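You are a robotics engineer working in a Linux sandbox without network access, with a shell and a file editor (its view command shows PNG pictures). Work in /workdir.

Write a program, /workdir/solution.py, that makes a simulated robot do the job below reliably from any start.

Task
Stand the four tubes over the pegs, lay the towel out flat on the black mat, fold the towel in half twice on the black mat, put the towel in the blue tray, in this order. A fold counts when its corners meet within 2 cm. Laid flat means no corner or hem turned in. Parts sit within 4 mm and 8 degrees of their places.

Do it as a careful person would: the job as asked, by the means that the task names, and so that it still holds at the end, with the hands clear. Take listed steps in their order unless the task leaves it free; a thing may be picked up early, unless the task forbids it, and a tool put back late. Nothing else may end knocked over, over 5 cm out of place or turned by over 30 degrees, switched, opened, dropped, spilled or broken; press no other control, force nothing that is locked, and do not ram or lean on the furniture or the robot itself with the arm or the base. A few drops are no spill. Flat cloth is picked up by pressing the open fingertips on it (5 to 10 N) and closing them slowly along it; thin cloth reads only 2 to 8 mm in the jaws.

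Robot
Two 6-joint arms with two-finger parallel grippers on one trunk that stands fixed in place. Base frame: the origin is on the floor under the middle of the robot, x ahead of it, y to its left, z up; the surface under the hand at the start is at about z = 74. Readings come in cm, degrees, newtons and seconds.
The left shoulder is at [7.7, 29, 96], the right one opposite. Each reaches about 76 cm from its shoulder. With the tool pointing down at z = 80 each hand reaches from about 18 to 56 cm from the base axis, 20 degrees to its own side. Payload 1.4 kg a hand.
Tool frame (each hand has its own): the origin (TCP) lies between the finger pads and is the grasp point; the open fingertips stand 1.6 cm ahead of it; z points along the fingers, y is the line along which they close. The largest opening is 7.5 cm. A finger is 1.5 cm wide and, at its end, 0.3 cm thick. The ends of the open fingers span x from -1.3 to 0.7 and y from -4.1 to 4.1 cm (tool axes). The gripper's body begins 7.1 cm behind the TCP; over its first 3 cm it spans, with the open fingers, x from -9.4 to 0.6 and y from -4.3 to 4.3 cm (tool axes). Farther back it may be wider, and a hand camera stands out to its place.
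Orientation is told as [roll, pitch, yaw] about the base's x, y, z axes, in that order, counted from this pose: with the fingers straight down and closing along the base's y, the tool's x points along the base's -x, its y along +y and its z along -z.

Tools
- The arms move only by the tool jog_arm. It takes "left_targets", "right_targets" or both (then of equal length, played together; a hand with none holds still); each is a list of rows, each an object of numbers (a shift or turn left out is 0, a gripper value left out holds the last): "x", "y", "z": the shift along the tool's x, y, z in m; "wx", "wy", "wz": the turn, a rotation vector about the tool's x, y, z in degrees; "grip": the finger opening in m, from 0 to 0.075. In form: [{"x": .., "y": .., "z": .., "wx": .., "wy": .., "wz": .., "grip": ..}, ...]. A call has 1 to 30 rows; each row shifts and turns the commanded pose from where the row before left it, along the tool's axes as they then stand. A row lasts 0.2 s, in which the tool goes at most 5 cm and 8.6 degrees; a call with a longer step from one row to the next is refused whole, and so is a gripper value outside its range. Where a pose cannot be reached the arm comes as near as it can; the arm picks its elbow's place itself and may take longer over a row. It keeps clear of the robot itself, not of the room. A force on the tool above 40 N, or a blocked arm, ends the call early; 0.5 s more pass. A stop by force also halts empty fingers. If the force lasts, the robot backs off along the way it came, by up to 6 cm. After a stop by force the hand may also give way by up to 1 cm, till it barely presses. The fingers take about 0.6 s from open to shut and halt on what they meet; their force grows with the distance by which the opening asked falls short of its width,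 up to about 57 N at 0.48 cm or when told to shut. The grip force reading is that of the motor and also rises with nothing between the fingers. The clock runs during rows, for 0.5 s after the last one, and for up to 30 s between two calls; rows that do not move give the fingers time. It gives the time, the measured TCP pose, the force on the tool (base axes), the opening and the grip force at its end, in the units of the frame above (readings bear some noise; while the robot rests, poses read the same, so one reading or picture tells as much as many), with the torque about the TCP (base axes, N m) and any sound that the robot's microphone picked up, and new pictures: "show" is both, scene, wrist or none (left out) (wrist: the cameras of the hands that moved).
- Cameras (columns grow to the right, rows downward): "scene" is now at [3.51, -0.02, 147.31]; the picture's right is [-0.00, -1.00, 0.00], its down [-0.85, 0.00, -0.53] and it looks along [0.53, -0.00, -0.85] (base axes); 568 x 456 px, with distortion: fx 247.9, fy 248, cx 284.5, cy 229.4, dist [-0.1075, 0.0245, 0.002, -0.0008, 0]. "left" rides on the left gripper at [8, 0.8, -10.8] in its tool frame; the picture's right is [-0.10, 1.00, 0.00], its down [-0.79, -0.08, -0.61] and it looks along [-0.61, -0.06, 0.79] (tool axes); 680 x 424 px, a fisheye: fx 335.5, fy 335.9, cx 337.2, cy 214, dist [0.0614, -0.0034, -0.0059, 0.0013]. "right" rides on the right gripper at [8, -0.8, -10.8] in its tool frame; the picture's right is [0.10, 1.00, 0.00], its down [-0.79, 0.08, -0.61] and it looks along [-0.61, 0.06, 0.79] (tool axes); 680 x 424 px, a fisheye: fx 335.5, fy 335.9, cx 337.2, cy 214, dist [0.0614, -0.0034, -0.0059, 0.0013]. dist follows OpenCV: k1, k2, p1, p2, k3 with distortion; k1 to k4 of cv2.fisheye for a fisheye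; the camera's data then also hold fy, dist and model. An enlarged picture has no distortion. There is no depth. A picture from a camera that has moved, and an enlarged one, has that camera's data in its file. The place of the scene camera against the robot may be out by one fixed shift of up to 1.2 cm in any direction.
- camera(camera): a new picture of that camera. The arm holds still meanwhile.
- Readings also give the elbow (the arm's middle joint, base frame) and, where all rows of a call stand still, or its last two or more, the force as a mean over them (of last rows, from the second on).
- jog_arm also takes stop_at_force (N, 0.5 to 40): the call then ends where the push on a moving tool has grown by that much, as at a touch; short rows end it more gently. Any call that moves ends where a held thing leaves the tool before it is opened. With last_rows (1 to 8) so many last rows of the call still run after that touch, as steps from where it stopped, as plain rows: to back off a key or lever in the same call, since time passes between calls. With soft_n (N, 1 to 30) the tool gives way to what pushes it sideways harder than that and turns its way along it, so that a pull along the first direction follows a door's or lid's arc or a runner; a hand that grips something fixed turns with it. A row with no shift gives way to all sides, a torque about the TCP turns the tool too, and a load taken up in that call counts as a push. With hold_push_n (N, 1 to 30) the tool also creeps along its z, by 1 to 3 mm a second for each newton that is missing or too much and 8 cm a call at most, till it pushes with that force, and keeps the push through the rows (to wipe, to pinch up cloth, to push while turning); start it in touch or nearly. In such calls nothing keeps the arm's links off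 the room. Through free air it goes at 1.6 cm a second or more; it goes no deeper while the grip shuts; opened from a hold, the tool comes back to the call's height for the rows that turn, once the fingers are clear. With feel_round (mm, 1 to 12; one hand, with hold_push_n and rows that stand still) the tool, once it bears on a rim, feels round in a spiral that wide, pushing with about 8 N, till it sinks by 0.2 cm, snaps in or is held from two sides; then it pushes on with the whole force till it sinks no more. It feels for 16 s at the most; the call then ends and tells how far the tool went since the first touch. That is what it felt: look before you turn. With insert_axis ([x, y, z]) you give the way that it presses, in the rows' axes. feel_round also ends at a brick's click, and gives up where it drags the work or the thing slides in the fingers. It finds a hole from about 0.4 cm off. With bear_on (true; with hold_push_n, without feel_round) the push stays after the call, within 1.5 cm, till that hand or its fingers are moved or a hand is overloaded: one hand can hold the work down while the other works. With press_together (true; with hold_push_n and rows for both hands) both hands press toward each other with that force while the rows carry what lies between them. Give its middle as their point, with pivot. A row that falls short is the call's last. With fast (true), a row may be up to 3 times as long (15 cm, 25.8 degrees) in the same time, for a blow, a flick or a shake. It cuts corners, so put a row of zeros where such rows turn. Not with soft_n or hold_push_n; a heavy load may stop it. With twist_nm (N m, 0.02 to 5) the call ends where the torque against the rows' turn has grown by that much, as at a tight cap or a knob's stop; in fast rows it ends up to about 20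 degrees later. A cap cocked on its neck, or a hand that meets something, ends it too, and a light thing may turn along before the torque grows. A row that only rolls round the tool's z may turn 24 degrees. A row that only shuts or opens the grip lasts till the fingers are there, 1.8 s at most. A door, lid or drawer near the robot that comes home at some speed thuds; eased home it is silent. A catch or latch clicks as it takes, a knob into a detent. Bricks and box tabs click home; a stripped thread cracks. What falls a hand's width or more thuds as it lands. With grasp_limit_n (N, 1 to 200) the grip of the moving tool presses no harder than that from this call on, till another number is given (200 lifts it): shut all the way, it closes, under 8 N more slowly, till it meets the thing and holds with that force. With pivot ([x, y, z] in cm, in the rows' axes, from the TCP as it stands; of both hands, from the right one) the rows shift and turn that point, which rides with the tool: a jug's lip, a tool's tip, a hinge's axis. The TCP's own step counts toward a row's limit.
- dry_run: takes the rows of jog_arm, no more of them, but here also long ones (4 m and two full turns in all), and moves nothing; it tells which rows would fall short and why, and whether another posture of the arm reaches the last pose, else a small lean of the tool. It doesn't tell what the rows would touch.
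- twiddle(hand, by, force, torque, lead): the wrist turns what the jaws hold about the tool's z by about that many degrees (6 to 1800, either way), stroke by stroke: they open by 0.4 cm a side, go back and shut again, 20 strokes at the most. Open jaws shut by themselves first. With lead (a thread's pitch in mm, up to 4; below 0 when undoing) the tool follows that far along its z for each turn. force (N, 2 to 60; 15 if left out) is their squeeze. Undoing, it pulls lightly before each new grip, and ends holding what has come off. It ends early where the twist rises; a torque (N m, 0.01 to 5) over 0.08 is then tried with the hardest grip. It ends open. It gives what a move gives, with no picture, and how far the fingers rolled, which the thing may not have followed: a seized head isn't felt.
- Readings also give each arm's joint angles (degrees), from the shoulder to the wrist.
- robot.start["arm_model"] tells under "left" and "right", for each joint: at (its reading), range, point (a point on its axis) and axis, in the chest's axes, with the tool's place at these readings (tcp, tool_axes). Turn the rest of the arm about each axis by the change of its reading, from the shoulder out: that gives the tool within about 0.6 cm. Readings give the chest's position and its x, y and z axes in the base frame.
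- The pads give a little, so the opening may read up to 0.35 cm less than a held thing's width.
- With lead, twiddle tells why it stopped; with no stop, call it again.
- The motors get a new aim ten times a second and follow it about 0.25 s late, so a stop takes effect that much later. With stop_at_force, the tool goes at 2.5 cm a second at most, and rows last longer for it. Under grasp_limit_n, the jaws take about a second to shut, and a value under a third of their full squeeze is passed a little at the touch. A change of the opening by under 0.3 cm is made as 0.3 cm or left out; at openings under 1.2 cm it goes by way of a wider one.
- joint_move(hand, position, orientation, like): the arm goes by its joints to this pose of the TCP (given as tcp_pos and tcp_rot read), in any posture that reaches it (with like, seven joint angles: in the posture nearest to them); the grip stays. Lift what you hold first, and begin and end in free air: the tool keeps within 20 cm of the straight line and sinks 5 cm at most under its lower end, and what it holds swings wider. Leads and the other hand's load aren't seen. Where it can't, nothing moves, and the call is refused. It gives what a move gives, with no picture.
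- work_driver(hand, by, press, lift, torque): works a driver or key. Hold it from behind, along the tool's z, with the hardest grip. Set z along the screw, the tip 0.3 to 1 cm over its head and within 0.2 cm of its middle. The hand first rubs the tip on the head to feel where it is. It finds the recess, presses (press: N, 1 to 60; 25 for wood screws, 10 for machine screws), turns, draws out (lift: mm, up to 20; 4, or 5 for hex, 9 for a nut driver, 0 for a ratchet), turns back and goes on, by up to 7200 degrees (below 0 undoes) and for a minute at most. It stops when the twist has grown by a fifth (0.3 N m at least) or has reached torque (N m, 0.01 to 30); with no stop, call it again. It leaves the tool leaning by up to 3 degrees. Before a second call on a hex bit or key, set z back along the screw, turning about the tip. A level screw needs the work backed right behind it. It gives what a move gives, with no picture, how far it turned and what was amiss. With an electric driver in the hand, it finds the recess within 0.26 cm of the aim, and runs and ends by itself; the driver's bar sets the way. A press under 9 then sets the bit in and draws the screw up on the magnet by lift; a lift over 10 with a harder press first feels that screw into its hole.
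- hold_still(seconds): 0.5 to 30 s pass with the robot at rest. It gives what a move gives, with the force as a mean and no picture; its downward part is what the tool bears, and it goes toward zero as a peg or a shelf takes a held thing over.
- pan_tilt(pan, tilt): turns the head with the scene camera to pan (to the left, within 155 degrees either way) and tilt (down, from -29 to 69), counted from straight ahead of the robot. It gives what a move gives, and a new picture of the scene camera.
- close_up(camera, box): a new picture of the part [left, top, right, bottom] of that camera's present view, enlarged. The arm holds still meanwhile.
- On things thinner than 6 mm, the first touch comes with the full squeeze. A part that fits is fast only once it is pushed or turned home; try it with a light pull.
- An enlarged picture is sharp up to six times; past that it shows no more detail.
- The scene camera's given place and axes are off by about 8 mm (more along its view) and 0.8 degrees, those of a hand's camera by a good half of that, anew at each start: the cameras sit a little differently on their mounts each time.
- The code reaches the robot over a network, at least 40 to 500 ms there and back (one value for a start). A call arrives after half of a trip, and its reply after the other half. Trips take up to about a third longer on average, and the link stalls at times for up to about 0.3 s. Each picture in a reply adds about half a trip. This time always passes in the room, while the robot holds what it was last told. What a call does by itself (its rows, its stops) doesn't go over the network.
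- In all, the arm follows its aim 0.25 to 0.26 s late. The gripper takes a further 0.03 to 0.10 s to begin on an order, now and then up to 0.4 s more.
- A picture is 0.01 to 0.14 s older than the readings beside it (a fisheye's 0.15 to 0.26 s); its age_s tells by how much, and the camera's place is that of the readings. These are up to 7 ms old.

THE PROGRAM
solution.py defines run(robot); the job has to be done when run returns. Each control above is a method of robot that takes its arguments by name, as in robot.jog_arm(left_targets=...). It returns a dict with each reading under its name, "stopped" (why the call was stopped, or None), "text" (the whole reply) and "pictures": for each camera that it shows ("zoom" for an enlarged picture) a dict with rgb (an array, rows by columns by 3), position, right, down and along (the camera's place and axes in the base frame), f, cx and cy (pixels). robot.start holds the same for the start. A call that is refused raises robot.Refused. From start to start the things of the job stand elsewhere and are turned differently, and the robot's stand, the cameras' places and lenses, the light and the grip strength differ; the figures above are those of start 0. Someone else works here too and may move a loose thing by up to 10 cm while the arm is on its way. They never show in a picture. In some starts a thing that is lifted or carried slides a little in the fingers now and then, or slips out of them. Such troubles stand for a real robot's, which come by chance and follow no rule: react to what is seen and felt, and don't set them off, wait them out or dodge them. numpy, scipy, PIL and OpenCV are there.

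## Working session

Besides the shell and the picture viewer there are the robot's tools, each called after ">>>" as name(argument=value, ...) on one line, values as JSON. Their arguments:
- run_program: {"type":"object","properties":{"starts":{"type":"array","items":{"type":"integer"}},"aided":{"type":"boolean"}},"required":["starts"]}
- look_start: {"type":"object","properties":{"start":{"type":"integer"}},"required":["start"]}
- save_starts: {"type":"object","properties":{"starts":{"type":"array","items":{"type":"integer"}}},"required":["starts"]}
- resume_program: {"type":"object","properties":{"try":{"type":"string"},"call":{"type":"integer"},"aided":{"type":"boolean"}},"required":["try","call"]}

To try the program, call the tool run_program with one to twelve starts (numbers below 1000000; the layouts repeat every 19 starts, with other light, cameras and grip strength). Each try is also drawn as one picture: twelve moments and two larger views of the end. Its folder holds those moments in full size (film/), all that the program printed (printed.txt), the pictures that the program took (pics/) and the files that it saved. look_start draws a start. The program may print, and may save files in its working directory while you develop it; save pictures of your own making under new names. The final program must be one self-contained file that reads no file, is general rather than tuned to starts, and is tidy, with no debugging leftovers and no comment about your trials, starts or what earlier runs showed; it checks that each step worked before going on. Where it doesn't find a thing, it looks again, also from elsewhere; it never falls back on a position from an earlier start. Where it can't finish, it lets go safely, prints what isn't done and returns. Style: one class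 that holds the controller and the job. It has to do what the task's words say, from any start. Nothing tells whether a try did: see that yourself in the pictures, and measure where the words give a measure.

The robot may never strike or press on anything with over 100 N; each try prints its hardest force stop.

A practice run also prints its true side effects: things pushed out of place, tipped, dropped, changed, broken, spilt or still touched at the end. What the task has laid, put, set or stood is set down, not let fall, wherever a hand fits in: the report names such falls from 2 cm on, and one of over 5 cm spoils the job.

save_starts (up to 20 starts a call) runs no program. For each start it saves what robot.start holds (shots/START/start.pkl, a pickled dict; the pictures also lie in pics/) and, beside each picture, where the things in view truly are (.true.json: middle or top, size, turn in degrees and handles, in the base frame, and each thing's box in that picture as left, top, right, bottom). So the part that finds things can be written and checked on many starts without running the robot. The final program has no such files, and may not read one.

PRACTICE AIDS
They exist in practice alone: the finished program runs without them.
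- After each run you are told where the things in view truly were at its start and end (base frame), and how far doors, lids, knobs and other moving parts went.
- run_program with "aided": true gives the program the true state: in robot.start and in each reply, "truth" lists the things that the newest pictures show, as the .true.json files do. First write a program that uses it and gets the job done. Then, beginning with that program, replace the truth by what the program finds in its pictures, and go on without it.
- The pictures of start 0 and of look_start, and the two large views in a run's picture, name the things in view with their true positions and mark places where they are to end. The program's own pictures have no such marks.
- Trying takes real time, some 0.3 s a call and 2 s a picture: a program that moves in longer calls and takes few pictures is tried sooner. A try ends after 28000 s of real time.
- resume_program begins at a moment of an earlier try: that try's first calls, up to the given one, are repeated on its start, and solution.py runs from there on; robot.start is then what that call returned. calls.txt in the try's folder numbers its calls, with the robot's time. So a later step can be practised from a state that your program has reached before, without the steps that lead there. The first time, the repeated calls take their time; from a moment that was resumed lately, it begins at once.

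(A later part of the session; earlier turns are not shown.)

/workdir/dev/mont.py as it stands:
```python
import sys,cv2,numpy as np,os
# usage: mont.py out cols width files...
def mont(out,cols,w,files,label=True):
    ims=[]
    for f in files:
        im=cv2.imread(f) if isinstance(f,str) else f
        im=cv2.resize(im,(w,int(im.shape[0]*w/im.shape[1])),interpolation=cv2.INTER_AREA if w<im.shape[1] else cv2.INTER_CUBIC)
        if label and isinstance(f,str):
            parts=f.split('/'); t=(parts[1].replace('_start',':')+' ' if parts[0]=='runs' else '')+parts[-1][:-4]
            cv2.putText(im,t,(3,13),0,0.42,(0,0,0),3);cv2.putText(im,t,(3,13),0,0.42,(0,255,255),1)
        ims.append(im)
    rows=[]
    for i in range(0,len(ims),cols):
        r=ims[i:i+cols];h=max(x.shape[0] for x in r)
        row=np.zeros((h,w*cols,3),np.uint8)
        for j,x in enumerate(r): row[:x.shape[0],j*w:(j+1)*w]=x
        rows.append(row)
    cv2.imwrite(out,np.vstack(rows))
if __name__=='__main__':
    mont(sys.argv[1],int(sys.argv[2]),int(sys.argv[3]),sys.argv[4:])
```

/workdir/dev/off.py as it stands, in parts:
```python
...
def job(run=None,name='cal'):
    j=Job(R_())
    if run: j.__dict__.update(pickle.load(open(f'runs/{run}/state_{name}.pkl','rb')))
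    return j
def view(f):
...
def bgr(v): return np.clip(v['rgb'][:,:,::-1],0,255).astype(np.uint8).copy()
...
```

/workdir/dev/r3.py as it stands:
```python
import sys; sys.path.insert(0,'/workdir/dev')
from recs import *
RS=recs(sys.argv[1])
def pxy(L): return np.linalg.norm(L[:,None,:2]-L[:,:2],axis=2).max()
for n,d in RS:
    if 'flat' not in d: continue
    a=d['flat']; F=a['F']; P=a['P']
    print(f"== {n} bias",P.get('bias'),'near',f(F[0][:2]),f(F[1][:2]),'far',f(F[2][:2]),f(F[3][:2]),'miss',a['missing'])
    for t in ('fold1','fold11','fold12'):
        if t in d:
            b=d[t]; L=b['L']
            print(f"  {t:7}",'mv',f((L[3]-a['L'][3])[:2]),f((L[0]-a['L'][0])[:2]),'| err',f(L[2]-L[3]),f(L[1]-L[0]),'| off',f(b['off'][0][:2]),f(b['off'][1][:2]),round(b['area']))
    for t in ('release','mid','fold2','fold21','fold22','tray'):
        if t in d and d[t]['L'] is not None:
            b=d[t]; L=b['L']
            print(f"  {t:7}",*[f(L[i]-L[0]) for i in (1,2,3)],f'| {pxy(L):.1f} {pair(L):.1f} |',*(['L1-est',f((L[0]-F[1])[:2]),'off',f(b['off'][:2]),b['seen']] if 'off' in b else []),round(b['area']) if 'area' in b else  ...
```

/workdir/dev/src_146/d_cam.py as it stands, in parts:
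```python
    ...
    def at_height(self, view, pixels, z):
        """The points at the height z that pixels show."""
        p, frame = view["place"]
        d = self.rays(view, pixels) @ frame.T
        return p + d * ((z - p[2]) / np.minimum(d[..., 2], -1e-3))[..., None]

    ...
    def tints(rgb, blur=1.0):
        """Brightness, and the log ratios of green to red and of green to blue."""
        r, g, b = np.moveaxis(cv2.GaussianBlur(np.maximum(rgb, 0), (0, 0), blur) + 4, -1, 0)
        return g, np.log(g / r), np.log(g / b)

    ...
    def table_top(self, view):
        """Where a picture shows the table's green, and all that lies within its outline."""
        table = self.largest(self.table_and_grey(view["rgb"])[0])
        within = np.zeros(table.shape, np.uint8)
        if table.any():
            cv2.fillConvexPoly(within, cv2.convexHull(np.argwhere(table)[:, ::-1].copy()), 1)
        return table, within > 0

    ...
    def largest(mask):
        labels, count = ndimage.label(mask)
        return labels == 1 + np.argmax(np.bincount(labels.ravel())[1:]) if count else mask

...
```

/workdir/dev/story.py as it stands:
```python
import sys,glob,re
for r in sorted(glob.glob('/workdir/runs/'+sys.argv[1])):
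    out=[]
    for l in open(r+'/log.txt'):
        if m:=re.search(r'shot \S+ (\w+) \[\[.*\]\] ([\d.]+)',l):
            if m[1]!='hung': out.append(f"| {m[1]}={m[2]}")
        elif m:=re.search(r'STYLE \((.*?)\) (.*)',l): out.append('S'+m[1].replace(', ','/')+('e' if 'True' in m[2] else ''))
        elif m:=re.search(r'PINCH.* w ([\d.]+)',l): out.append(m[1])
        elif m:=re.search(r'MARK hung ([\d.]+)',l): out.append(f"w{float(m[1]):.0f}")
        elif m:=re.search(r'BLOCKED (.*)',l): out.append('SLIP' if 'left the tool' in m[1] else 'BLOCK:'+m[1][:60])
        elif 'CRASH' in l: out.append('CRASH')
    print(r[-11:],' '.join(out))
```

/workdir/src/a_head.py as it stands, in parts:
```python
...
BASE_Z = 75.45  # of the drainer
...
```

```bash
cd /workdir; sed -i "s/for t in ('release','mid','fold2','fold21','fold22','tray'):/for t in ('release','mid','fold2','fold21','fold22','fold23','pat','missed','tray','tray2'):/; s/print(f\"== {n} bias\",P.get('bias'),/print(f\"== {n}\",*[P.get(k) for k in ('extra','strokes','dip','across')],/" dev/r3.py; python3 dev/r3.py '147_*'; python3 dev/story.py '147_*'; grep -E 'BENCH|PLAN|PEG|TUBE' runs/147_start166/log.txt | cut -c1-200
```

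```text
== 156.0 3.5 1 19 7.2 near (31.2,16.1) (31.3,-17.0) far (56.6,15.5) (57.1,-17.8) miss [0.32 0.88 0.51 0.19]
  fold1   mv (-0.5, 0.0) ( 0.1, 0.1) | err (-0.4,-1.0, 0.6) (-0.5,-1.8, 0.8) | off (-0.2,-0.7) (-0.2,-0.5) 440
  fold2   (-0.6,-1.9, 0.7) (-0.9,-0.2, 0.8) (-4.1, 4.9,-0.3) | 7.7 7.7 | L1-est ( 0.8, 1.2) off (-0.6,-0.0) 1.55 251
  fold21  (-0.4,-1.9, 0.7) (-0.7,-0.2, 0.8) (-4.2, 4.9,-0.3) | 7.8 7.9 | L1-est ( 0.8, 1.2) off (-0.4, 0.0) 1.55 251
  pat     (-0.4,-1.9, 0.7) (-0.8,-0.2, 0.8) (-4.2, 4.9,-0.3) | 7.8 7.9 | L1-est ( 0.8, 1.2) off (-0.4, 0.0) 1.55 251
  missed  (-0.4,-1.9, 0.7) (-0.8,-0.2, 0.8) (-4.5, 4.7,-0.3) | 7.8 7.8 | 
== 157.0 4.0 1 25 7.2 near (28.2,16.7) (27.6,-16.9) far (54.0,15.3) (53.0,-18.1) miss [ 0.99  0.35  0.3  -0.27]
  fold1   mv (-0.1, 0.7) (-0.1, 0.1) | err (-1.1,-1.2, 0.0) ( 0.0,-1.0, 0.3) | off (-0.2,-0.7) (-0.2,-0.3) 453
  fold2   (-0.1,-0.9, 0.3) (-0.5, 0.3, 0.2) (-0.1, 0.3, 0.4) | 1.3 1.3 | L1-est (-0.1, 0.5) off (-0.2, 0.9) 1.0 219
  fold21  ( 0.1,-1.3, 0.1) (-0.3,-0.2, 0.2) ( 0.4,-0.5, 0.4) | 1.3 1.3 | L1-est (-0.1, 0.6) off ( 0.3, 0.3) 1.0 217
  pat     ( 0.1,-1.2, 0.2) (-0.3,-0.1, 0.2) ( 0.3,-0.4, 0.4) | 1.2 1.2 | L1-est (-0.1, 0.5) off ( 0.3, 0.2) 1.0 218
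  tray    ( 0.0,-1.2, 0.2) (-0.4,-0.2, 0.3) ( 0.1,-0.5, 0.4) | 1.2 1.2 | 219
== 158.0 3.5 2 25 7.2 near (31.6,16.6) (31.5,-16.4) far (57.4,15.3) (56.4,-17.8) miss [ 0.24  0.35  0.61 -0.43]
  fold1   mv ( 0.2, 0.1) (-0.3, 0.0) | err ( 0.2,-1.4, 0.7) ( 1.4,-1.1,-0.6) | off ( 0.5,-1.1) ( 1.1,-0.3) 448
  fold11  mv ( 0.2, 0.1) (-0.5,-0.1) | err ( 0.0,-1.5, 1.0) ( 0.0,-0.9, 0.2) | off ( 0.2,-1.1) (-0.3,-0.3) 443
  fold2   ( 0.2,-1.0, 0.2) ( 0.4,-0.7, 0.3) ( 0.1, 0.1, 0.6) | 1.1 1.2 | L1-est (-0.3,-0.1) off (-0.1, 0.3) 1.0 218
  pat     ( 0.2,-1.0, 0.2) ( 0.4,-0.6, 0.4) (-0.3, 0.9, 0.3) | 2.0 2.0 | L1-est (-0.3,-0.1) off (-0.3, 0.6) 1.0 219
  tray    ( 0.1,-0.8, 0.2) ( 0.2,-0.4, 0.4) (-0.3, 0.1, 0.5) | 1.0 1.0 | 229
== 159.0 4.0 2 19 7.2 near (29.4,19.3) (29.2,-13.9) far (54.7,18.5) (54.7,-14.5) miss [ 0.33  0.46 -0.15 -0.18]
  fold1   mv (-0.2, 0.2) (-0.2,-0.1) | err (-0.8,-0.9, 0.3) ( 0.4,-0.7, 0.8) | off (-0.1,-0.6) (-0.1,-0.3) 440
  fold2   (-0.1,-1.0, 0.3) (-0.4,-0.5, 1.0) ( 1.2, 0.8, 0.8) | 2.2 2.3 | L1-est ( 0.0,-0.1) off (-0.8, 1.1) 1.0 219
  fold21  ( 0.0,-1.1, 0.3) ( 0.0,-1.0, 0.9) ( 2.3,-0.4, 0.6) | 2.4 2.4 | L1-est ( 0.0,-0.1) off ( 0.3,-0.5) 1.0 218
  pat     ( 0.0,-1.1, 0.3) ( 0.0,-0.9, 0.9) ( 2.3,-0.3, 0.6) | 2.4 2.5 | L1-est ( 0.0,-0.1) off ( 0.2,-0.3) 1.0 218
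  tray    (-0.2,-1.3, 0.3) (-0.3,-0.8, 1.0) ( 1.5, 0.0, 0.7) | 2.1 2.2 | 223
  tray2   (-0.2,-1.3, 0.3) (-0.3,-0.8, 0.8) ( 0.8,-0.3, 0.7) | 1.4 1.5 | 216
== 159.1 3.5 1 19 7.2 near (29.4,19.5) (31.3,-13.6) far (55.0,19.8) (57.0,-13.1) miss [ 0.31  0.48 -0.32 -0.14]
== 160.0 3.5 1 19 6.4 near (28.5,16.9) (29.5,-16.3) far (54.3,17.0) (55.3,-16.4) miss [ 0.22  0.55  0.63 -0.38]
  fold1   mv ( 0.2, 0.2) ( 0.3,-0.5) | err ( 0.1,-0.7, 1.0) (-0.9, 0.2,-0.2) | off ( 0.5,-0.5) (-0.7, 0.0) 447
  fold11  mv ( 0.2, 0.3) ( 0.3,-0.5) | err ( 0.0,-0.9, 1.1) (-0.5, 0.1, 0.0) | off ( 0.3,-0.6) (-0.4, 0.1) 448
  fold2   (-0.7,-0.1, 0.1) ( 0.5,-1.4, 0.4) (-0.1, 0.3, 1.2) | 1.8 2.0 | L1-est ( 0.7,-0.2) off ( 0.2,-0.0) 1.0 228
  pat     (-0.6,-0.1, 0.0) ( 0.6,-1.4, 0.2) ( 0.0, 0.1, 1.0) | 1.8 1.8 | L1-est ( 0.6,-0.2) off ( 0.2,-0.1) 1.0 227
  tray    (-0.6,-0.5, 0.3) ( 0.7,-0.6, 0.4) (-2.9, 3.0,-0.2) | 5.1 5.1 | 233
== 160.1 4.0 1 25 7.2 near (29.0,16.2) (28.0,-16.9) far (54.6,15.0) (53.5,-18.3) miss [-0.2   0.24  0.18 -0.19]
  fold1   mv ( 1.0, 0.7) (-0.1, 0.0) | err (-0.1,-0.8, 1.4) (-0.3,-0.6, 0.2) | off (-0.0,-0.3) (-0.7,-0.0) 431
  fold11  mv ( 1.0, 0.7) ( 0.0, 0.1) | err (-0.1,-0.8, 1.4) (-0.1,-0.8, 0.1) | off (-0.0,-0.3) (-0.6,-0.0) 431
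  fold12  mv ( 1.0, 0.6) ( 0.0, 0.1) | err (-0.1,-0.8, 1.4) ( 0.0,-0.8, 0.0) | off (-0.0,-0.3) (-0.5,-0.0) 432
  fold2   (-0.2,-0.6, 0.1) ( 0.5,-1.1,-0.1) ( 0.0, 0.9, 1.2) | 2.1 2.4 | L1-est (-0.3, 0.5) off ( 0.4, 0.3) 1.73 214
  fold21  (-0.2,-0.6, 0.1) ( 0.5,-1.1,-0.1) (-0.4, 1.2, 1.2) | 2.5 2.8 | L1-est (-0.3, 0.5) off ( 0.8,-0.3) 0.82 215
  fold22  (-0.3,-0.6, 0.2) ( 0.0,-0.8, 0.2) (-1.6, 2.2, 1.1) | 3.4 3.5 | L1-est (-0.3, 0.5) off (-1.3, 1.9) 1.0 218
  fold23  (-0.1,-0.9, 0.0) ( 0.5,-1.4,-0.2) (-0.2, 0.1, 1.1) | 1.7 2.1 | L1-est (-0.3, 0.5) off (-0.2, 0.3) 1.0 220
  pat     (-0.1,-0.9, 0.0) ( 0.4,-1.3,-0.1) (-0.6, 0.7, 1.1) | 2.2 2.5 | L1-est (-0.3, 0.5) off ( 0.0, 0.1) 1.55 221
  tray    (-0.2,-0.6, 0.3) ( 0.4,-0.4, 0.3) (-0.8, 0.8, 1.2) | 1.7 1.9 | 213
  tray2   (-0.2,-0.7, 0.2) ( 0.5,-0.4, 0.3) (-0.6, 0.7, 1.3) | 1.6 1.8 | 213
== 161.0 4.0 1 25 6.4 near (29.0,20.0) (29.5,-13.2) far (54.6,19.5) (55.2,-13.4) miss [ 0.4   0.55 -0.2  -0.12]
  fold1   mv (-0.7, 0.0) (-0.2, 0.0) | err ( 0.5,-0.4, 0.1) ( 0.1,-0.7, 0.4) | off ( 0.8,-0.2) (-0.3,-0.3) 428
  fold11  mv (-0.7, 0.0) (-0.2, 0.0) | err (-0.3,-0.7, 0.0) ( 0.2,-0.7, 0.4) | off ( 0.1,-0.4) (-0.2,-0.4) 432
  fold2   ( 0.5,-1.3, 0.0) (-1.3,-0.3, 0.0) (-1.1, 0.5, 0.1) | 2.4 2.4 | L1-est (-0.1, 0.2) off (-1.0, 1.2) 1.0 240
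  fold21  ( 1.2,-2.1,-0.3) (-0.3,-1.4, 0.2) ( 0.4,-1.4, 0.4) | 2.4 2.4 | L1-est (-0.1, 0.2) off ( 0.5,-0.5) 1.0 235
  fold22  ( 1.2,-2.1,-0.2) (-0.5,-1.1, 0.4) (-0.2,-0.6, 0.5) | 2.4 2.4 | L1-est (-0.1, 0.2) off ( 0.0, 0.1) 1.0 237
  pat     ( 1.2,-2.1,-0.2) (-0.5,-1.1, 0.3) (-0.2,-0.7, 0.4) | 2.4 2.4 | L1-est (-0.1, 0.2) off (-0.0, 0.1) 1.0 237
  tray    ( 1.0,-2.1,-0.1) (-0.7,-0.9, 0.3) (-0.4,-0.7, 0.5) | 2.3 2.3 | 246
== 162.0 3.5 2 25 6.4 near (29.7,19.4) (27.6,-13.4) far (55.3,17.4) (53.0,-15.8) miss [ 0.24  0.46  0.05 -0.18]
  fold1   mv ( 0.1, 0.0) ( 0.0,-0.1) | err (-0.5,-1.1, 0.2) ( 1.2,-1.1, 0.6) | off ( 0.1,-0.7) ( 1.1,-0.8) 438
  fold11  mv ( 0.1, 0.0) ( 0.0,-0.1) | err (-0.5,-1.1, 0.1) ( 0.4,-1.0, 0.8) | off ( 0.1,-0.7) ( 0.3,-0.8) 436
  fold2   ( 0.7,-1.4, 0.7) (-0.6,-1.2, 0.6) (-0.5,-0.5, 0.6) | 1.6 1.7 | L1-est (-0.1, 0.4) off (-0.3, 0.3) 1.0 230
  pat     ( 0.7,-1.4, 0.6) (-0.6,-1.2, 0.5) (-0.6,-0.4, 0.4) | 1.6 1.7 | L1-est (-0.1, 0.4) off (-0.5, 0.3) 1.0 230
  tray    ( 0.6,-1.6, 0.6) (-0.7,-1.6, 0.5) (-1.0,-1.5, 0.4) | 1.8 1.8 | 235
  tray2   ( 0.7,-1.5, 0.5) (-0.6,-1.7, 0.4) (-0.9,-1.6, 0.3) | 1.8 1.9 | 236
== 162.1 4.0 2 19 7.2 near (29.9,20.1) (28.9,-13.1) far (55.6,18.7) (54.4,-14.5) miss [ 0.36  0.38  0.67 -0.16]
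  fold1   mv ( 1.0, 0.6) (-0.1, 0.1) | err (-0.7,-1.1, 0.8) ( 0.1,-0.7, 0.0) | off (-0.5,-0.9) (-0.1,-0.2) 449
  fold11  mv ( 0.9, 0.6) (-0.1, 0.1) | err (-0.1,-1.0, 0.9) ( 0.1,-0.7, 0.0) | off (-0.2,-0.9) (-0.1,-0.2) 447
  fold2   ( 0.2,-1.0,-0.1) (-0.4,-0.3,-0.1) (-0.8, 0.0, 0.4) | 1.4 1.5 | L1-est (-0.2, 0.4) off (-0.5, 0.3) 1.0 220
  fold21  ( 0.3,-1.0,-0.2) (-0.2,-0.6, 0.0) (-0.4,-0.3, 0.5) | 1.0 1.2 | L1-est (-0.2, 0.4) off (-0.2, 0.0) 1.0 217
  pat     ( 0.3,-1.0,-0.1) (-0.2,-0.5, 0.0) (-0.7, 0.1, 0.7) | 1.5 1.7 | L1-est (-0.2, 0.4) off (-0.4, 0.4) 1.0 219
  tray    ( 0.3,-1.2,-0.1) (-0.1,-0.6, 0.1) (-0.9, 0.3, 0.6) | 1.9 2.0 | 225
  tray2   ( 0.2,-0.6,-0.5) ( 0.1,-0.6, 0.1) (-0.5, 0.0, 0.9) | 0.9 1.7 | 216
== 163.0 4.0 2 19 6.4 near (30.3,17.6) (27.9,-16.1) far (55.8,14.8) (53.4,-18.6) miss [ 0.49  0.94  0.44 -0.37]
== 163.1 3.5 1 19 6.4 near (29.0,17.2) (28.6,-16.2) far (55.0,16.0) (53.6,-17.8) miss [-0.29  0.43  0.82 -0.04]
  fold1   mv ( 0.1, 0.1) (-0.2, 0.1) | err (-0.3,-2.5,-0.6) ( 2.2,-0.7,-0.6) | off (-0.9,-0.6) ( 1.7, 0.0) 432
  fold11  mv ( 0.1, 0.1) (-0.4, 0.1) | err ( 0.6,-2.8,-0.3) ( 0.2,-0.6,-0.1) | off ( 0.2,-0.6) (-0.5,-0.1) 442
  fold12  mv ( 0.1, 0.1) (-0.4, 0.1) | err ( 0.6,-2.8,-0.3) ( 0.5,-0.8,-0.1) | off ( 0.1,-0.6) (-0.1,-0.2) 443
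  fold2   ( 0.5,-0.9,-0.2) ( 1.7,-1.3, 0.8) (-0.6, 1.0, 0.1) | 3.2 3.3 | L1-est (-0.4, 0.5) off (-0.7,-2.7) 0.82 224
  fold21  ( 0.1, 0.4, 0.0) ( 1.4,-0.1, 0.7) (-0.8, 1.5, 1.5) | 2.7 2.8 | L1-est (-0.2, 0.6) off (-0.8,-0.5) 0.64 217
  fold22  ( 0.1,-0.1, 0.1) ( 2.3, 0.6, 0.8) (-0.5, 1.8, 0.8) | 3.1 3.1 | L1-est (-0.2, 0.6) off (-0.3, 1.8) 0.82 213
  fold23  ( 0.6,-1.6,-0.1) ( 3.1,-2.1, 0.7) ( 0.0,-0.8,-0.1) | 3.7 3.8 | L1-est (-0.3, 0.6) off ( 0.5,-0.5) 1.0 234
  pat     ( 0.6,-1.6, 0.0) ( 3.1,-2.1, 0.7) (-0.2,-0.5,-0.1) | 3.7 3.8 | L1-est (-0.3, 0.6) off ( 0.3,-0.1) 1.0 234
  tray    ( 0.4,-1.4, 0.1) ( 2.7,-1.3, 0.9) (-0.6,-0.0,-0.1) | 3.5 3.7 | 239
  tray2   ( 0.6,-1.4, 0.1) ( 2.9,-0.7, 0.9) (-0.7,-0.1,-0.1) | 3.7 3.8 | 237
== 164.0 3.5 1 19 7.2 near (29.0,12.0) (28.9,-21.3) far (54.8,11.3) (54.3,-22.0) miss [ 0.88  0.46  0.3  -0.17]
  fold1   mv (-0.6, 0.1) (-0.3,-0.2) | err (-0.4,-0.3, 1.1) (-0.5,-0.7, 0.9) | off (-0.4,-0.3) (-1.0,-0.2) 426
  fold11  mv (-0.6, 0.1) ( 0.0, 0.0) | err (-0.5,-0.6, 1.1) ( 0.1,-1.1,-0.1) | off (-0.3,-0.6) (-0.1,-0.4) 430
  fold2   (-0.0,-1.2, 0.1) (-0.5, 2.1, 1.8) ( 1.6, 7.2, 1.5) | 8.6 8.7 | L1-est (-0.0, 0.2) off ( 0.5,-0.7) 0.27 197
  pat     (-0.1,-1.2, 0.1) (-0.5, 2.8, 1.5) ( 1.6, 7.2, 1.6) | 8.6 8.7 | L1-est (-0.0, 0.2) off ( 0.7, 0.1) 1.0 197
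  tray    (-0.4,-0.9, 0.5) (-0.8, 4.1, 1.4) ( 0.7, 8.0, 1.6) | 9.0 9.0 | 213
== 165.0 4.0 1 25 7.2 near (30.3,19.1) (28.5,-13.9) far (56.0,17.6) (54.2,-15.7) miss [0.11 0.44 0.6  0.04]
  fold1   mv ( 0.0, 0.1) ( 0.2,-0.3) | err (-1.0,-1.7, 0.3) ( 0.7,-0.7, 0.6) | off (-0.3,-0.7) ( 0.4,-0.2) 443
  fold2   ( 0.5,-1.0, 0.6) (-1.0, 0.3, 0.0) (-0.9,-0.3, 1.3) | 2.0 2.1 | L1-est ( 0.3, 0.1) off (-1.0, 0.7) 1.0 238
  fold21  ( 0.7,-1.2, 0.5) (-1.0, 0.2, 0.0) (-0.3,-0.7, 1.4) | 2.2 2.3 | L1-est ( 0.3, 0.1) off (-0.3, 0.1) 1.0 236
  pat     ( 0.7,-1.2, 0.5) (-1.0, 0.2, 0.0) (-0.7,-0.5, 1.1) | 2.2 2.3 | L1-est ( 0.3, 0.1) off (-0.4, 0.3) 1.0 237
  tray    ( 0.6,-1.2, 0.6) (-1.1,-0.8, 0.8) (-0.8,-1.1, 1.0) | 1.7 1.8 | 239
== 167.0 4.0 2 19 7.2 near (30.6,17.9) (32.3,-15.2) far (55.8,19.3) (57.6,-13.6) miss [-0.11  0.37 -0.26 -0.03]
  fold1   mv (-0.1, 0.1) (-0.1,-0.1) | err (-1.6, 0.0, 0.7) ( 0.2, 0.4, 0.2) | off (-0.6, 0.1) (-0.5, 0.4) 424
  fold11  mv (-0.1, 0.1) (-0.1,-0.1) | err (-1.1, 0.1, 0.9) ( 0.5, 0.5, 0.3) | off (-0.2, 0.2) (-0.2, 0.4) 425
  fold2   ( 0.4, 0.3, 0.2) ( 0.7,-2.6, 0.0) ( 0.4, 1.1, 1.2) | 3.7 3.9 | L1-est (-0.2,-0.0) off ( 1.0,-2.0) 1.0 229
  fold21  (-0.4, 1.4, 0.2) (-0.8,-1.0, 0.1) (-0.7, 2.5, 1.6) | 3.5 3.8 | L1-est (-0.2,-0.0) off (-0.2,-0.7) 1.0 227
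  fold22  (-0.4, 1.5, 0.2) (-0.9,-0.2, 0.2) (-0.4, 2.7, 1.7) | 2.9 3.3 | L1-est (-0.2,-0.1) off (-0.3,-1.7) 0.27 224
  pat     (-0.4, 1.5, 0.2) (-1.2,-0.3, 0.2) (-0.5, 2.6, 1.6) | 3.0 3.3 | L1-est (-0.2,-0.1) off (-0.2, 0.1) 0.82 226
  tray    (-0.5, 1.4, 0.1) (-0.2,-1.0, 0.2) (-1.0, 2.2, 1.4) | 3.3 3.5 | 239
  tray2   (-0.3, 1.0, 0.1) (-0.2,-0.5, 0.0) (-1.0, 1.7, 1.6) | 2.3 2.8 | 235
47_start156 | see=0.31 | see=0.21 0.16 0.2 w23 | see=0.46 0.2 0.16 w24 | see=0.97 0.16 0.2 w30 | see=0.97 | see=0.97 0.25 0.27 w31 | see=0.99 | see=0.99 0.23 0.2 w31 | see=0.99 | see=1.0 0.2 0.25 w32 | see=1.0 | see=1.0 0.23 0.16 | fold1=0.95 | fold1=0.59 | fold1=0.52 0.2 | fold2=0.31 | fold2=0.31 | fold2=0.31 0.0 | tray=0.31 0.0 | see=0.3 0.29 0.29 w18 | see=0.22 0.31 0.23 w17 | see=0.36 0.23 0.2 w23 | see=0.99 0.2 0.2 w23 | see=0.99 0.18 0.2 w24 | see=0.98 0.22 0.2 w23 | see=0.99 0.18 0.22 w24 | see=0.96
47_start157 | see=0.31 | see=0.39 0.42 0.21 w26 | see=0.47 0.21 0.21 w19 | see=0.6 0.27 0.27 w31 | see=0.99 | see=0.99 0.18 0.15 w32 | see=1.0 | see=1.0 0.24 0.21 w32 | see=1.0 | see=1.0 0.21 0.21 w32 | see=1.0 | see=1.0 0.18 0.18 w32 | see=1.0 | see=1.0 0.21 0.15 w32 | see=1.0 | see=1.0 0.15 0.21 | fold1=0.95 | fold1=0.62 | fold1=0.51 0.72 | fold2=0.27 | fold2=0.26 | fold2=0.26 0.24 | tray=0.26
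47_start158 | see=0.31 | see=0.25 0.16 0.3 w32 | see=0.54 0.32 0.84 w33 | see=0.5 0.24 0.27 w30 | see=0.69 0.16 0.32 w30 | see=0.93 0.22 0.16 w31 | see=1.0 0.19 0.16 w31 | see=0.98 | see=0.99 0.19 0.19 w32 | see=1.0 | see=1.0 0.27 0.19 w31 | see=0.99 | see=0.99 0.24 0.19 | fold1=0.96 | fold1=0.62 | fold1=0.52 | fold1=0.52 0.32 | fold2=0.27 | fold2=0.27 0.32 | tray=0.27 | see=0.27 | see=0.29 0.49 0.24 w31 | see=0.37 0.24 0.19 w19 | see=0.77 0.27 0.19 w31 | see=0.99 | see=0.99 0.16 0.24 w31 | see=0.98 | see=0.98
47_start159 | see=0.3 | see=0.25 0.22 0.22 w22 | see=0.4 0.16 0.16 w43 | see=0.56 0.26 0.16 w31 | see=0.94 0.16 0.16 w32 | see=0.99 SLIP | see=0.98 0.19 0.26 w30 | see=0.99 | see=1.0 0.19 0.26 | fold1=0.95 | fold1=0.62 | fold1=0.52 0.38 | fold2=0.27 | fold2=0.26 | fold2=0.26 0.22 | tray=0.26 | tray=0.27 | see=0.27 | see=0.27 0.19 0.29 w26 | see=0.49 0.26 0.32 w31 | see=0.56 0.19 0.16 w30 | see=0.79 0.19 0.19 w31 | see=0.98 | see=0.98 0.26 0.0
47_start160 | see=0.3 | see=0.3 0.39 0.14 w26 | see=0.37 0.17 0.25 w16 | see=0.74 0.2 0.25 w31 | see=0.99 0.22 0.2 w31 | see=1.0 | see=1.0 0.17 0.22 | fold1=0.94 | fold1=0.6 | fold1=0.52 | fold1=0.52 0.34 | fold2=0.27 | fold2=0.27 0.2 | tray=0.28 | see=0.28 | see=0.35 0.25 0.25 w24 | see=0.42 0.22 0.2 w32 | see=0.68 0.39 0.17 w32 | see=0.47 0.34 0.17 w29 | see=0.48 0.31 0.17 w33 | see=0.54 0.31 0.17 w28 | see=0.42 0.2 | see=0.36 0.17 0.25 w31 | see=0.73 0.22 0.22 w31 BLOCK:stopped in row 5 (left hand): the force on the tool passed i | see=0.85 0.17 0.2 w31 | see=1.0 | see=1.0 0.17 0.22 w32 | see=0.98 | see=0.99 0.22 0.22 | fold1=0.94 | fold1=0.61 | fold1=0.5 | fold1=0.5 | fold1=0.5 0.87 | fold2=0.26 | fold2=0.26 | fold2=0.26 | fold2=0.26 | fold2=0.26 0.34 | tray=0.26 | tray=0.26
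47_start161 | see=0.3 | see=0.18 | see=0.26 SLIP | see=0.26 0.39 0.34 w29 | see=0.55 0.22 0.2 w30 | see=0.84 0.14 0.25 w31 | see=0.99 0.25 0.17 w31 | see=0.99 0.14 0.25 | fold1=0.96 | fold1=0.61 | fold1=0.51 | fold1=0.51 0.34 | fold2=0.3 | fold2=0.28 | fold2=0.29 | fold2=0.29 0.17 | tray=0.28 | see=0.28 | see=0.18 | see=0.35 0.0 0.2 | see=0.37 0.28 0.14 w26 | see=0.41 0.17 0.22 w36 | see=0.56 0.2 0.2 w33 | see=0.59 0.2 0.36 w30 | see=0.72 0.17 0.2 w32 | see=0.98 0.2 0.22 w32 | see=0.97 | see=0.95
47_start162 | see=0.3 | see=0.36 0.0 0.18 | see=0.37 0.18 0.3 w27 | see=0.43 0.16 0.05 | see=0.42 0.21 0.25 w19 | see=0.28 0.16 | see=0.35 0.16 0.48 w28 | see=0.42 0.16 0.3 w32 | see=0.91 0.25 0.18 w31 | see=0.99 0.23 0.23 w31 | see=1.0 | see=1.0 0.28 0.16 | fold1=0.95 | fold1=0.59 | fold1=0.52 | fold1=0.52 0.85 | fold2=0.29 | fold2=0.29 0.23 | tray=0.27 | tray=0.27 | see=0.27 | see=0.38 0.28 0.18 w35 | see=0.54 1.1 0.21 w27 | see=0.6 0.28 0.18 w36 | see=0.55 BLOCK:stopped in row 3 (left hand): the force on the tool passed i | see=0.55 0.0 0.23 | see=0.57 0.18 0.28 w22 | see=0.94 0.21 0.21 w31 | see=0.98 0.23 0.21 w31 | see=0.99 | see=0.99 0.18 0.18 | fold1=0.93 | fold1=0.63 | fold1=0.52 | fold1=0.52 0.39 | fold2=0.27 | fold2=0.27 | fold2=0.28 0.23 | tray=0.27 | tray=0.27
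47_start163 | see=0.3 | see=0.17 0.0 | see=0.17 0.0 | see=0.17 0.14 | see=0.38 0.18 0.18 w32 | see=0.52 0.26 0.2 w30 | see=0.82 0.0 0.16 | see=0.84 0.16 0.28 w31 | see=0.99 | see=0.99 0.0 0.28 | see=0.99 0.0 0.26 | see=0.98 0.16 0.24 w30 | see=0.99 | see=0.99 0.18 0.24 w31 | see=1.0 | see=1.0 SLIP | see=0.48 | see=0.34 0.22 0.28 w28 | see=0.29 0.16 0.32 w29 | see=0.34 0.26 | see=0.52 0.72 0.28 w35 | see=0.54 0.16 0.16 w31 | see=0.99 | see=0.99 0.18 0.22 w31 | see=1.0 | see=1.0 0.3 0.16 | fold1=0.95 | fold1=0.58 | fold1=0.49 | fold1=0.52 | fold1=0.52 0.66 | fold2=0.28 | fold2=0.27 | fold2=0.26 | fold2=0.27 | fold2=0.27 0.22 | tray=0.28 | tray=0.28
47_start164 | see=0.31 | see=0.37 0.19 0.19 w28 | see=0.61 0.15 0.25 w23 | see=0.81 0.19 0.22 w28 | see=0.92 0.25 0.25 w32 | see=0.99 | see=1.0 0.19 0.19 w32 | see=1.0 0.19 0.19 w32 | see=1.0 0.19 0.15 w32 | see=1.0 0.19 0.22 w32 | see=1.0 | see=1.0 0.19 0.22 | fold1=0.95 | fold1=0.61 | fold1=0.52 | fold1=0.52 0.87 | fold2=0.25 | fold2=0.25 0.28 | tray=0.25 | see=0.25 SLIP | see=0.25 | see=0.43 0.28 0.19 w30 | see=0.96 0.25 0.22 w32 | see=0.98 | see=0.98 0.15 0.19 w32 | see=1.0 0.19 0.19 w32 | see=0.99 0.15 0.19 w32 | see=1.0 0.15 0.19 w31 | see=0.98
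47_start165 | see=0.3 | see=0.22 0.26 | see=0.45 0.26 0.26 w38 | see=0.43 0.23 0.26 w27 | see=0.79 0.17 0.17 w30 | see=0.97 | see=0.98 0.0 0.17 | see=0.98 0.2 0.2 w30 | see=1.0 | see=0.99 SLIP | see=0.98 0.26 0.23 w31 | see=1.0 | see=1.0 0.26 0.2 w32 | see=0.98 | see=0.98 0.26 0.17 w31 | see=0.87 0.2 0.17 w31 | see=1.0 | see=1.0 0.2 0.2 | fold1=0.97 | fold1=0.6 | fold1=0.52 0.29 | fold2=0.29 | fold2=0.29 | fold2=0.29 0.17 | tray=0.29
47_start166 CRASH
47_start167 | see=0.3 | see=0.22 0.0 0.26 | see=0.27 0.0 0.26 | see=0.28 0.21 0.21 w31 | see=0.51 0.36 0.24 w34 | see=0.57 0.23 0.19 w31 | see=1.0 | see=1.0 0.19 0.19 w31 | see=0.98 | see=0.99 0.28 0.15 w31 | see=0.97 | see=0.98 0.22 0.2 w31 | see=0.99 | see=0.99 0.28 0.2 | fold1=0.94 | fold1=0.62 | fold1=0.51 | fold1=0.51 0.39 | fold2=0.29 | fold2=0.28 | fold2=0.28 | fold2=0.28 0.16 | tray=0.28 | tray=0.28 | see=0.28 | see=0.25 0.16 0.24 w23 | see=0.37 0.28 0.26 w29 | see=0.79 0.21 0.45 w28 | see=0.84 0.23 0.28 w28 | see=0.74 0.14 0.0 BLOCK:stopped in row 7 (left hand): the force on the tool passed i | see=0.75 0.28 0.48 w27 | see=0.72
[60 t=79.4 rt=81] BENCH 0 4 [[39.2, -26.0], [38.0, -20.2], [33.7, -26.3], [27.9, -25.5]]
[60 t=79.4 rt=82] PLAN [ 33.66 -26.26  74.  ] [ 60.35 -25.96  75.45] 3.8 lean 20 heads [10, 0] rooms 2.0 2.1
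[64 t=83.4 rt=87] TUBE (array([-0.16,  0.25,  0.26]), np.float64(0.9))
[82 t=101.0 rt=137] PEG [-0.28  0.06  0.18]
[91 t=116.6 rt=152] BENCH 0 0 []
[94 t=119.5 rt=153] BENCH 0 0 []
[96 t=121.2 rt=155] BENCH 0 0 []
[99 t=124.2 rt=157] BENCH 0 0 []
[101 t=126.0 rt=159] BENCH 0 0 []
[104 t=128.9 rt=161] BENCH 0 0 []
[106 t=130.7 rt=163] BENCH 0 0 []
[109 t=133.6 rt=165] BENCH 0 0 []
[111 t=135.4 rt=172] BENCH 0 0 []
[114 t=138.3 rt=186] BENCH 0 0 []
[116 t=140.1 rt=194] BENCH 0 0 []
[119 t=143.0 rt=201] BENCH 0 0 []
[121 t=144.8 rt=202] BENCH 0 0 []
[124 t=147.8 rt=211] BENCH 0 0 []
[126 t=149.6 rt=222] BENCH 0 0 []
[129 t=152.5 rt=228] BENCH 0 0 []
[131 t=154.3 rt=231] BENCH 0 0 []
[134 t=157.2 rt=233] BENCH 0 0 []
[136 t=159.0 rt=234] BENCH 0 0 []
[139 t=161.9 rt=242] BENCH 0 0 []
[141 t=163.7 rt=252] BENCH 0 0 []
[144 t=166.6 rt=270] BENCH 0 0 []
```

```bash
cd /workdir; ls runs/147_start166/v | grep png | sed -n 1,60p | tr '\n' ' '; cat > dev/t72.py <<'E'
exec(open('/workdir/dev/off.py').read())
j=job('147_start166','cal'); ims=[]
for n in ('0060','0091'):
    v=view(f'runs/147_start166/v/{n}_scene_z.png')
    light, over_red, over_blue = j.tints(v["rgb"]); table, around = j.table_top(v)
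    white = (light > 1.3 * np.median(light[table])) & (np.abs(over_red) < 0.1) & (np.abs(over_blue) < 0.17)
    base = j.largest(ndimage.binary_opening(white & around, iterations=2))
    points = j.at_height(v, np.argwhere(base)[:, ::-1], BASE_Z - 0.4)[:, :2].astype(np.float32); print(cv2.minAreaRect(points), np.median(light[table]), np.median(over_red[base]), np.median(over_blue[base]))
    im=bgr(v); ims.append(im.copy()); im[white]=(255,0,0); im[base]=(0,0,255); ims.append(im)
mont('pics/m.png',2,800,ims)
E
python3 dev/t72.py
```

```text
0005_scene.png 0006_scene_z.png 0009_left.png 0012_left.png 0015_left.png 0018_left.png 0021_left.png 0024_left.png 0027_left.png 0030_left.png 0034_right.png 0037_right.png 0040_right.png 0043_right.png 0046_right.png 0049_right.png 0052_right.png 0055_right.png 0057_scene.png 0060_scene_z.png 0063_right.png 0064_right_z.png 0074_right.png 0075_right_z.png 0081_right.png 0082_right_z.png 0086_right.png 0087_right_z.png 0091_scene_z.png 0094_scene_z.png 0096_scene_z.png 0099_scene_z.png 0101_scene_z.png 0104_scene_z.png 0106_scene_z.png 0109_scene_z.png 0111_scene_z.png 0114_scene_z.png 0116_scene_z.png 0119_scene_z.png 0121_scene_z.png 0124_scene_z.png 0126_scene_z.png 0129_scene_z.png 0131_scene_z.png 0134_scene_z.png 0136_scene_z.png 0139_scene_z.png 0141_scene_z.png 0144_scene_z.png ((57.07966613769531, -28.984031677246094), (11.3270263671875, 11.714158058166504), 87.97189331054688) 133.5611 0.0033277278 -0.00039549542Traceback (most recent call last):
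  File "/workdir/dev/t72.py", line 8, in <module>
    points = j.at_height(v, np.argwhere(base)[:, ::-1], BASE_Z - 0.4)[:, :2].astype(np.float32); print(cv2.minAreaRect(points), np.median(light[table]), np.median(over_red[base]), np.median(over_blue[base]))
             ~~~~~~~~~~~^^^^^^^^^^^^^^^^^^^^^^^^^^^^^^^^^^^^^^^^^^^^^
  File "<string>", line 507, in at_height
  File "<string>", line 501, in rays
cv2.error: OpenCV(4.12.0) /io/opencv/modules/calib3d/src/undistort.dispatch.cpp:347: error: (-215:Assertion failed) CV_IS_MAT(_src) && CV_IS_MAT(_dst) && (_src->rows == 1 || _src->cols == 1) && (_dst->rows == 1 || _dst->cols == 1) && _src->cols + _src->rows - 1 == _dst->rows + _dst->cols - 1 && (CV_MAT_TYPE(_src->type) == CV_32FC2 || CV_MAT_TYPE(_src->type) == CV_64FC2) && (CV_MAT_TYPE(_dst->type) == CV_32FC2 || CV_MAT_TYPE(_dst->type) == CV_64FC2) in function 'cvUndistortPointsInternal'
```

View /workdir/pics/m.png

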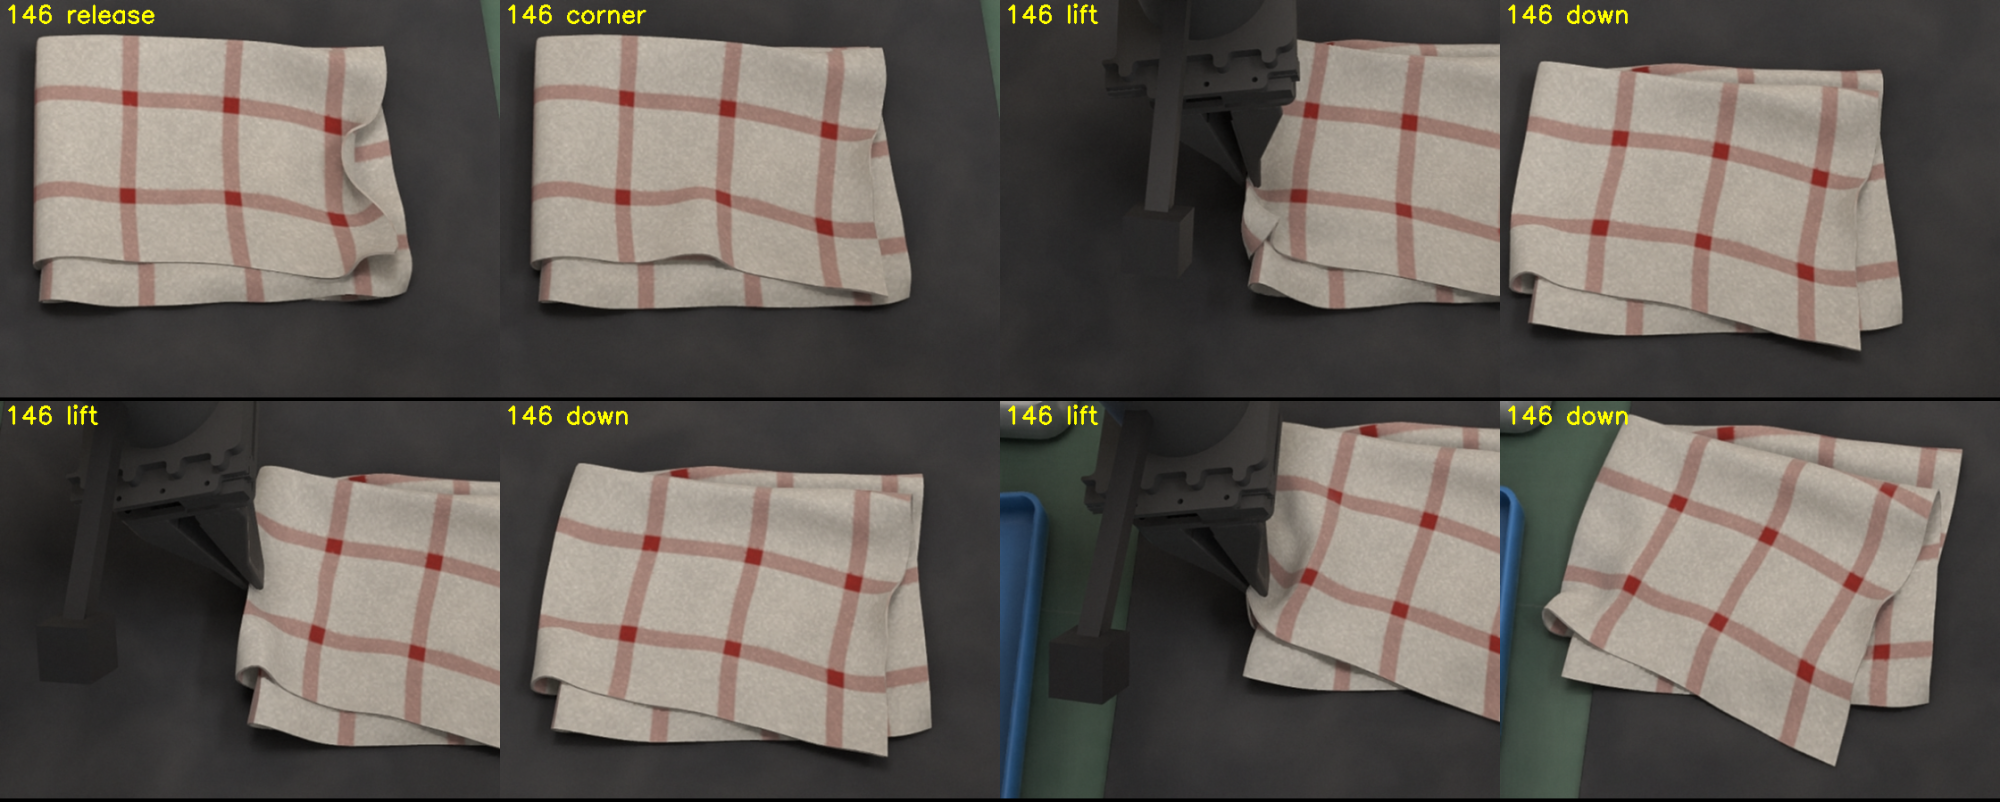

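```bash
cd /workdir; sed -i 's/^    points = .*$/    print(np.median(light[table]), table.sum(), around.sum(), white.sum())/; s/im\[base\]=(0,0,255)/im[base]=(0,0,255); im[table]=(0,255,0); im[~around]\/\/=2/' dev/t72.py; python3 dev/t72.py
```

```text
133.5611 67067 122745 41335
138.83287 67331 122771 0
```

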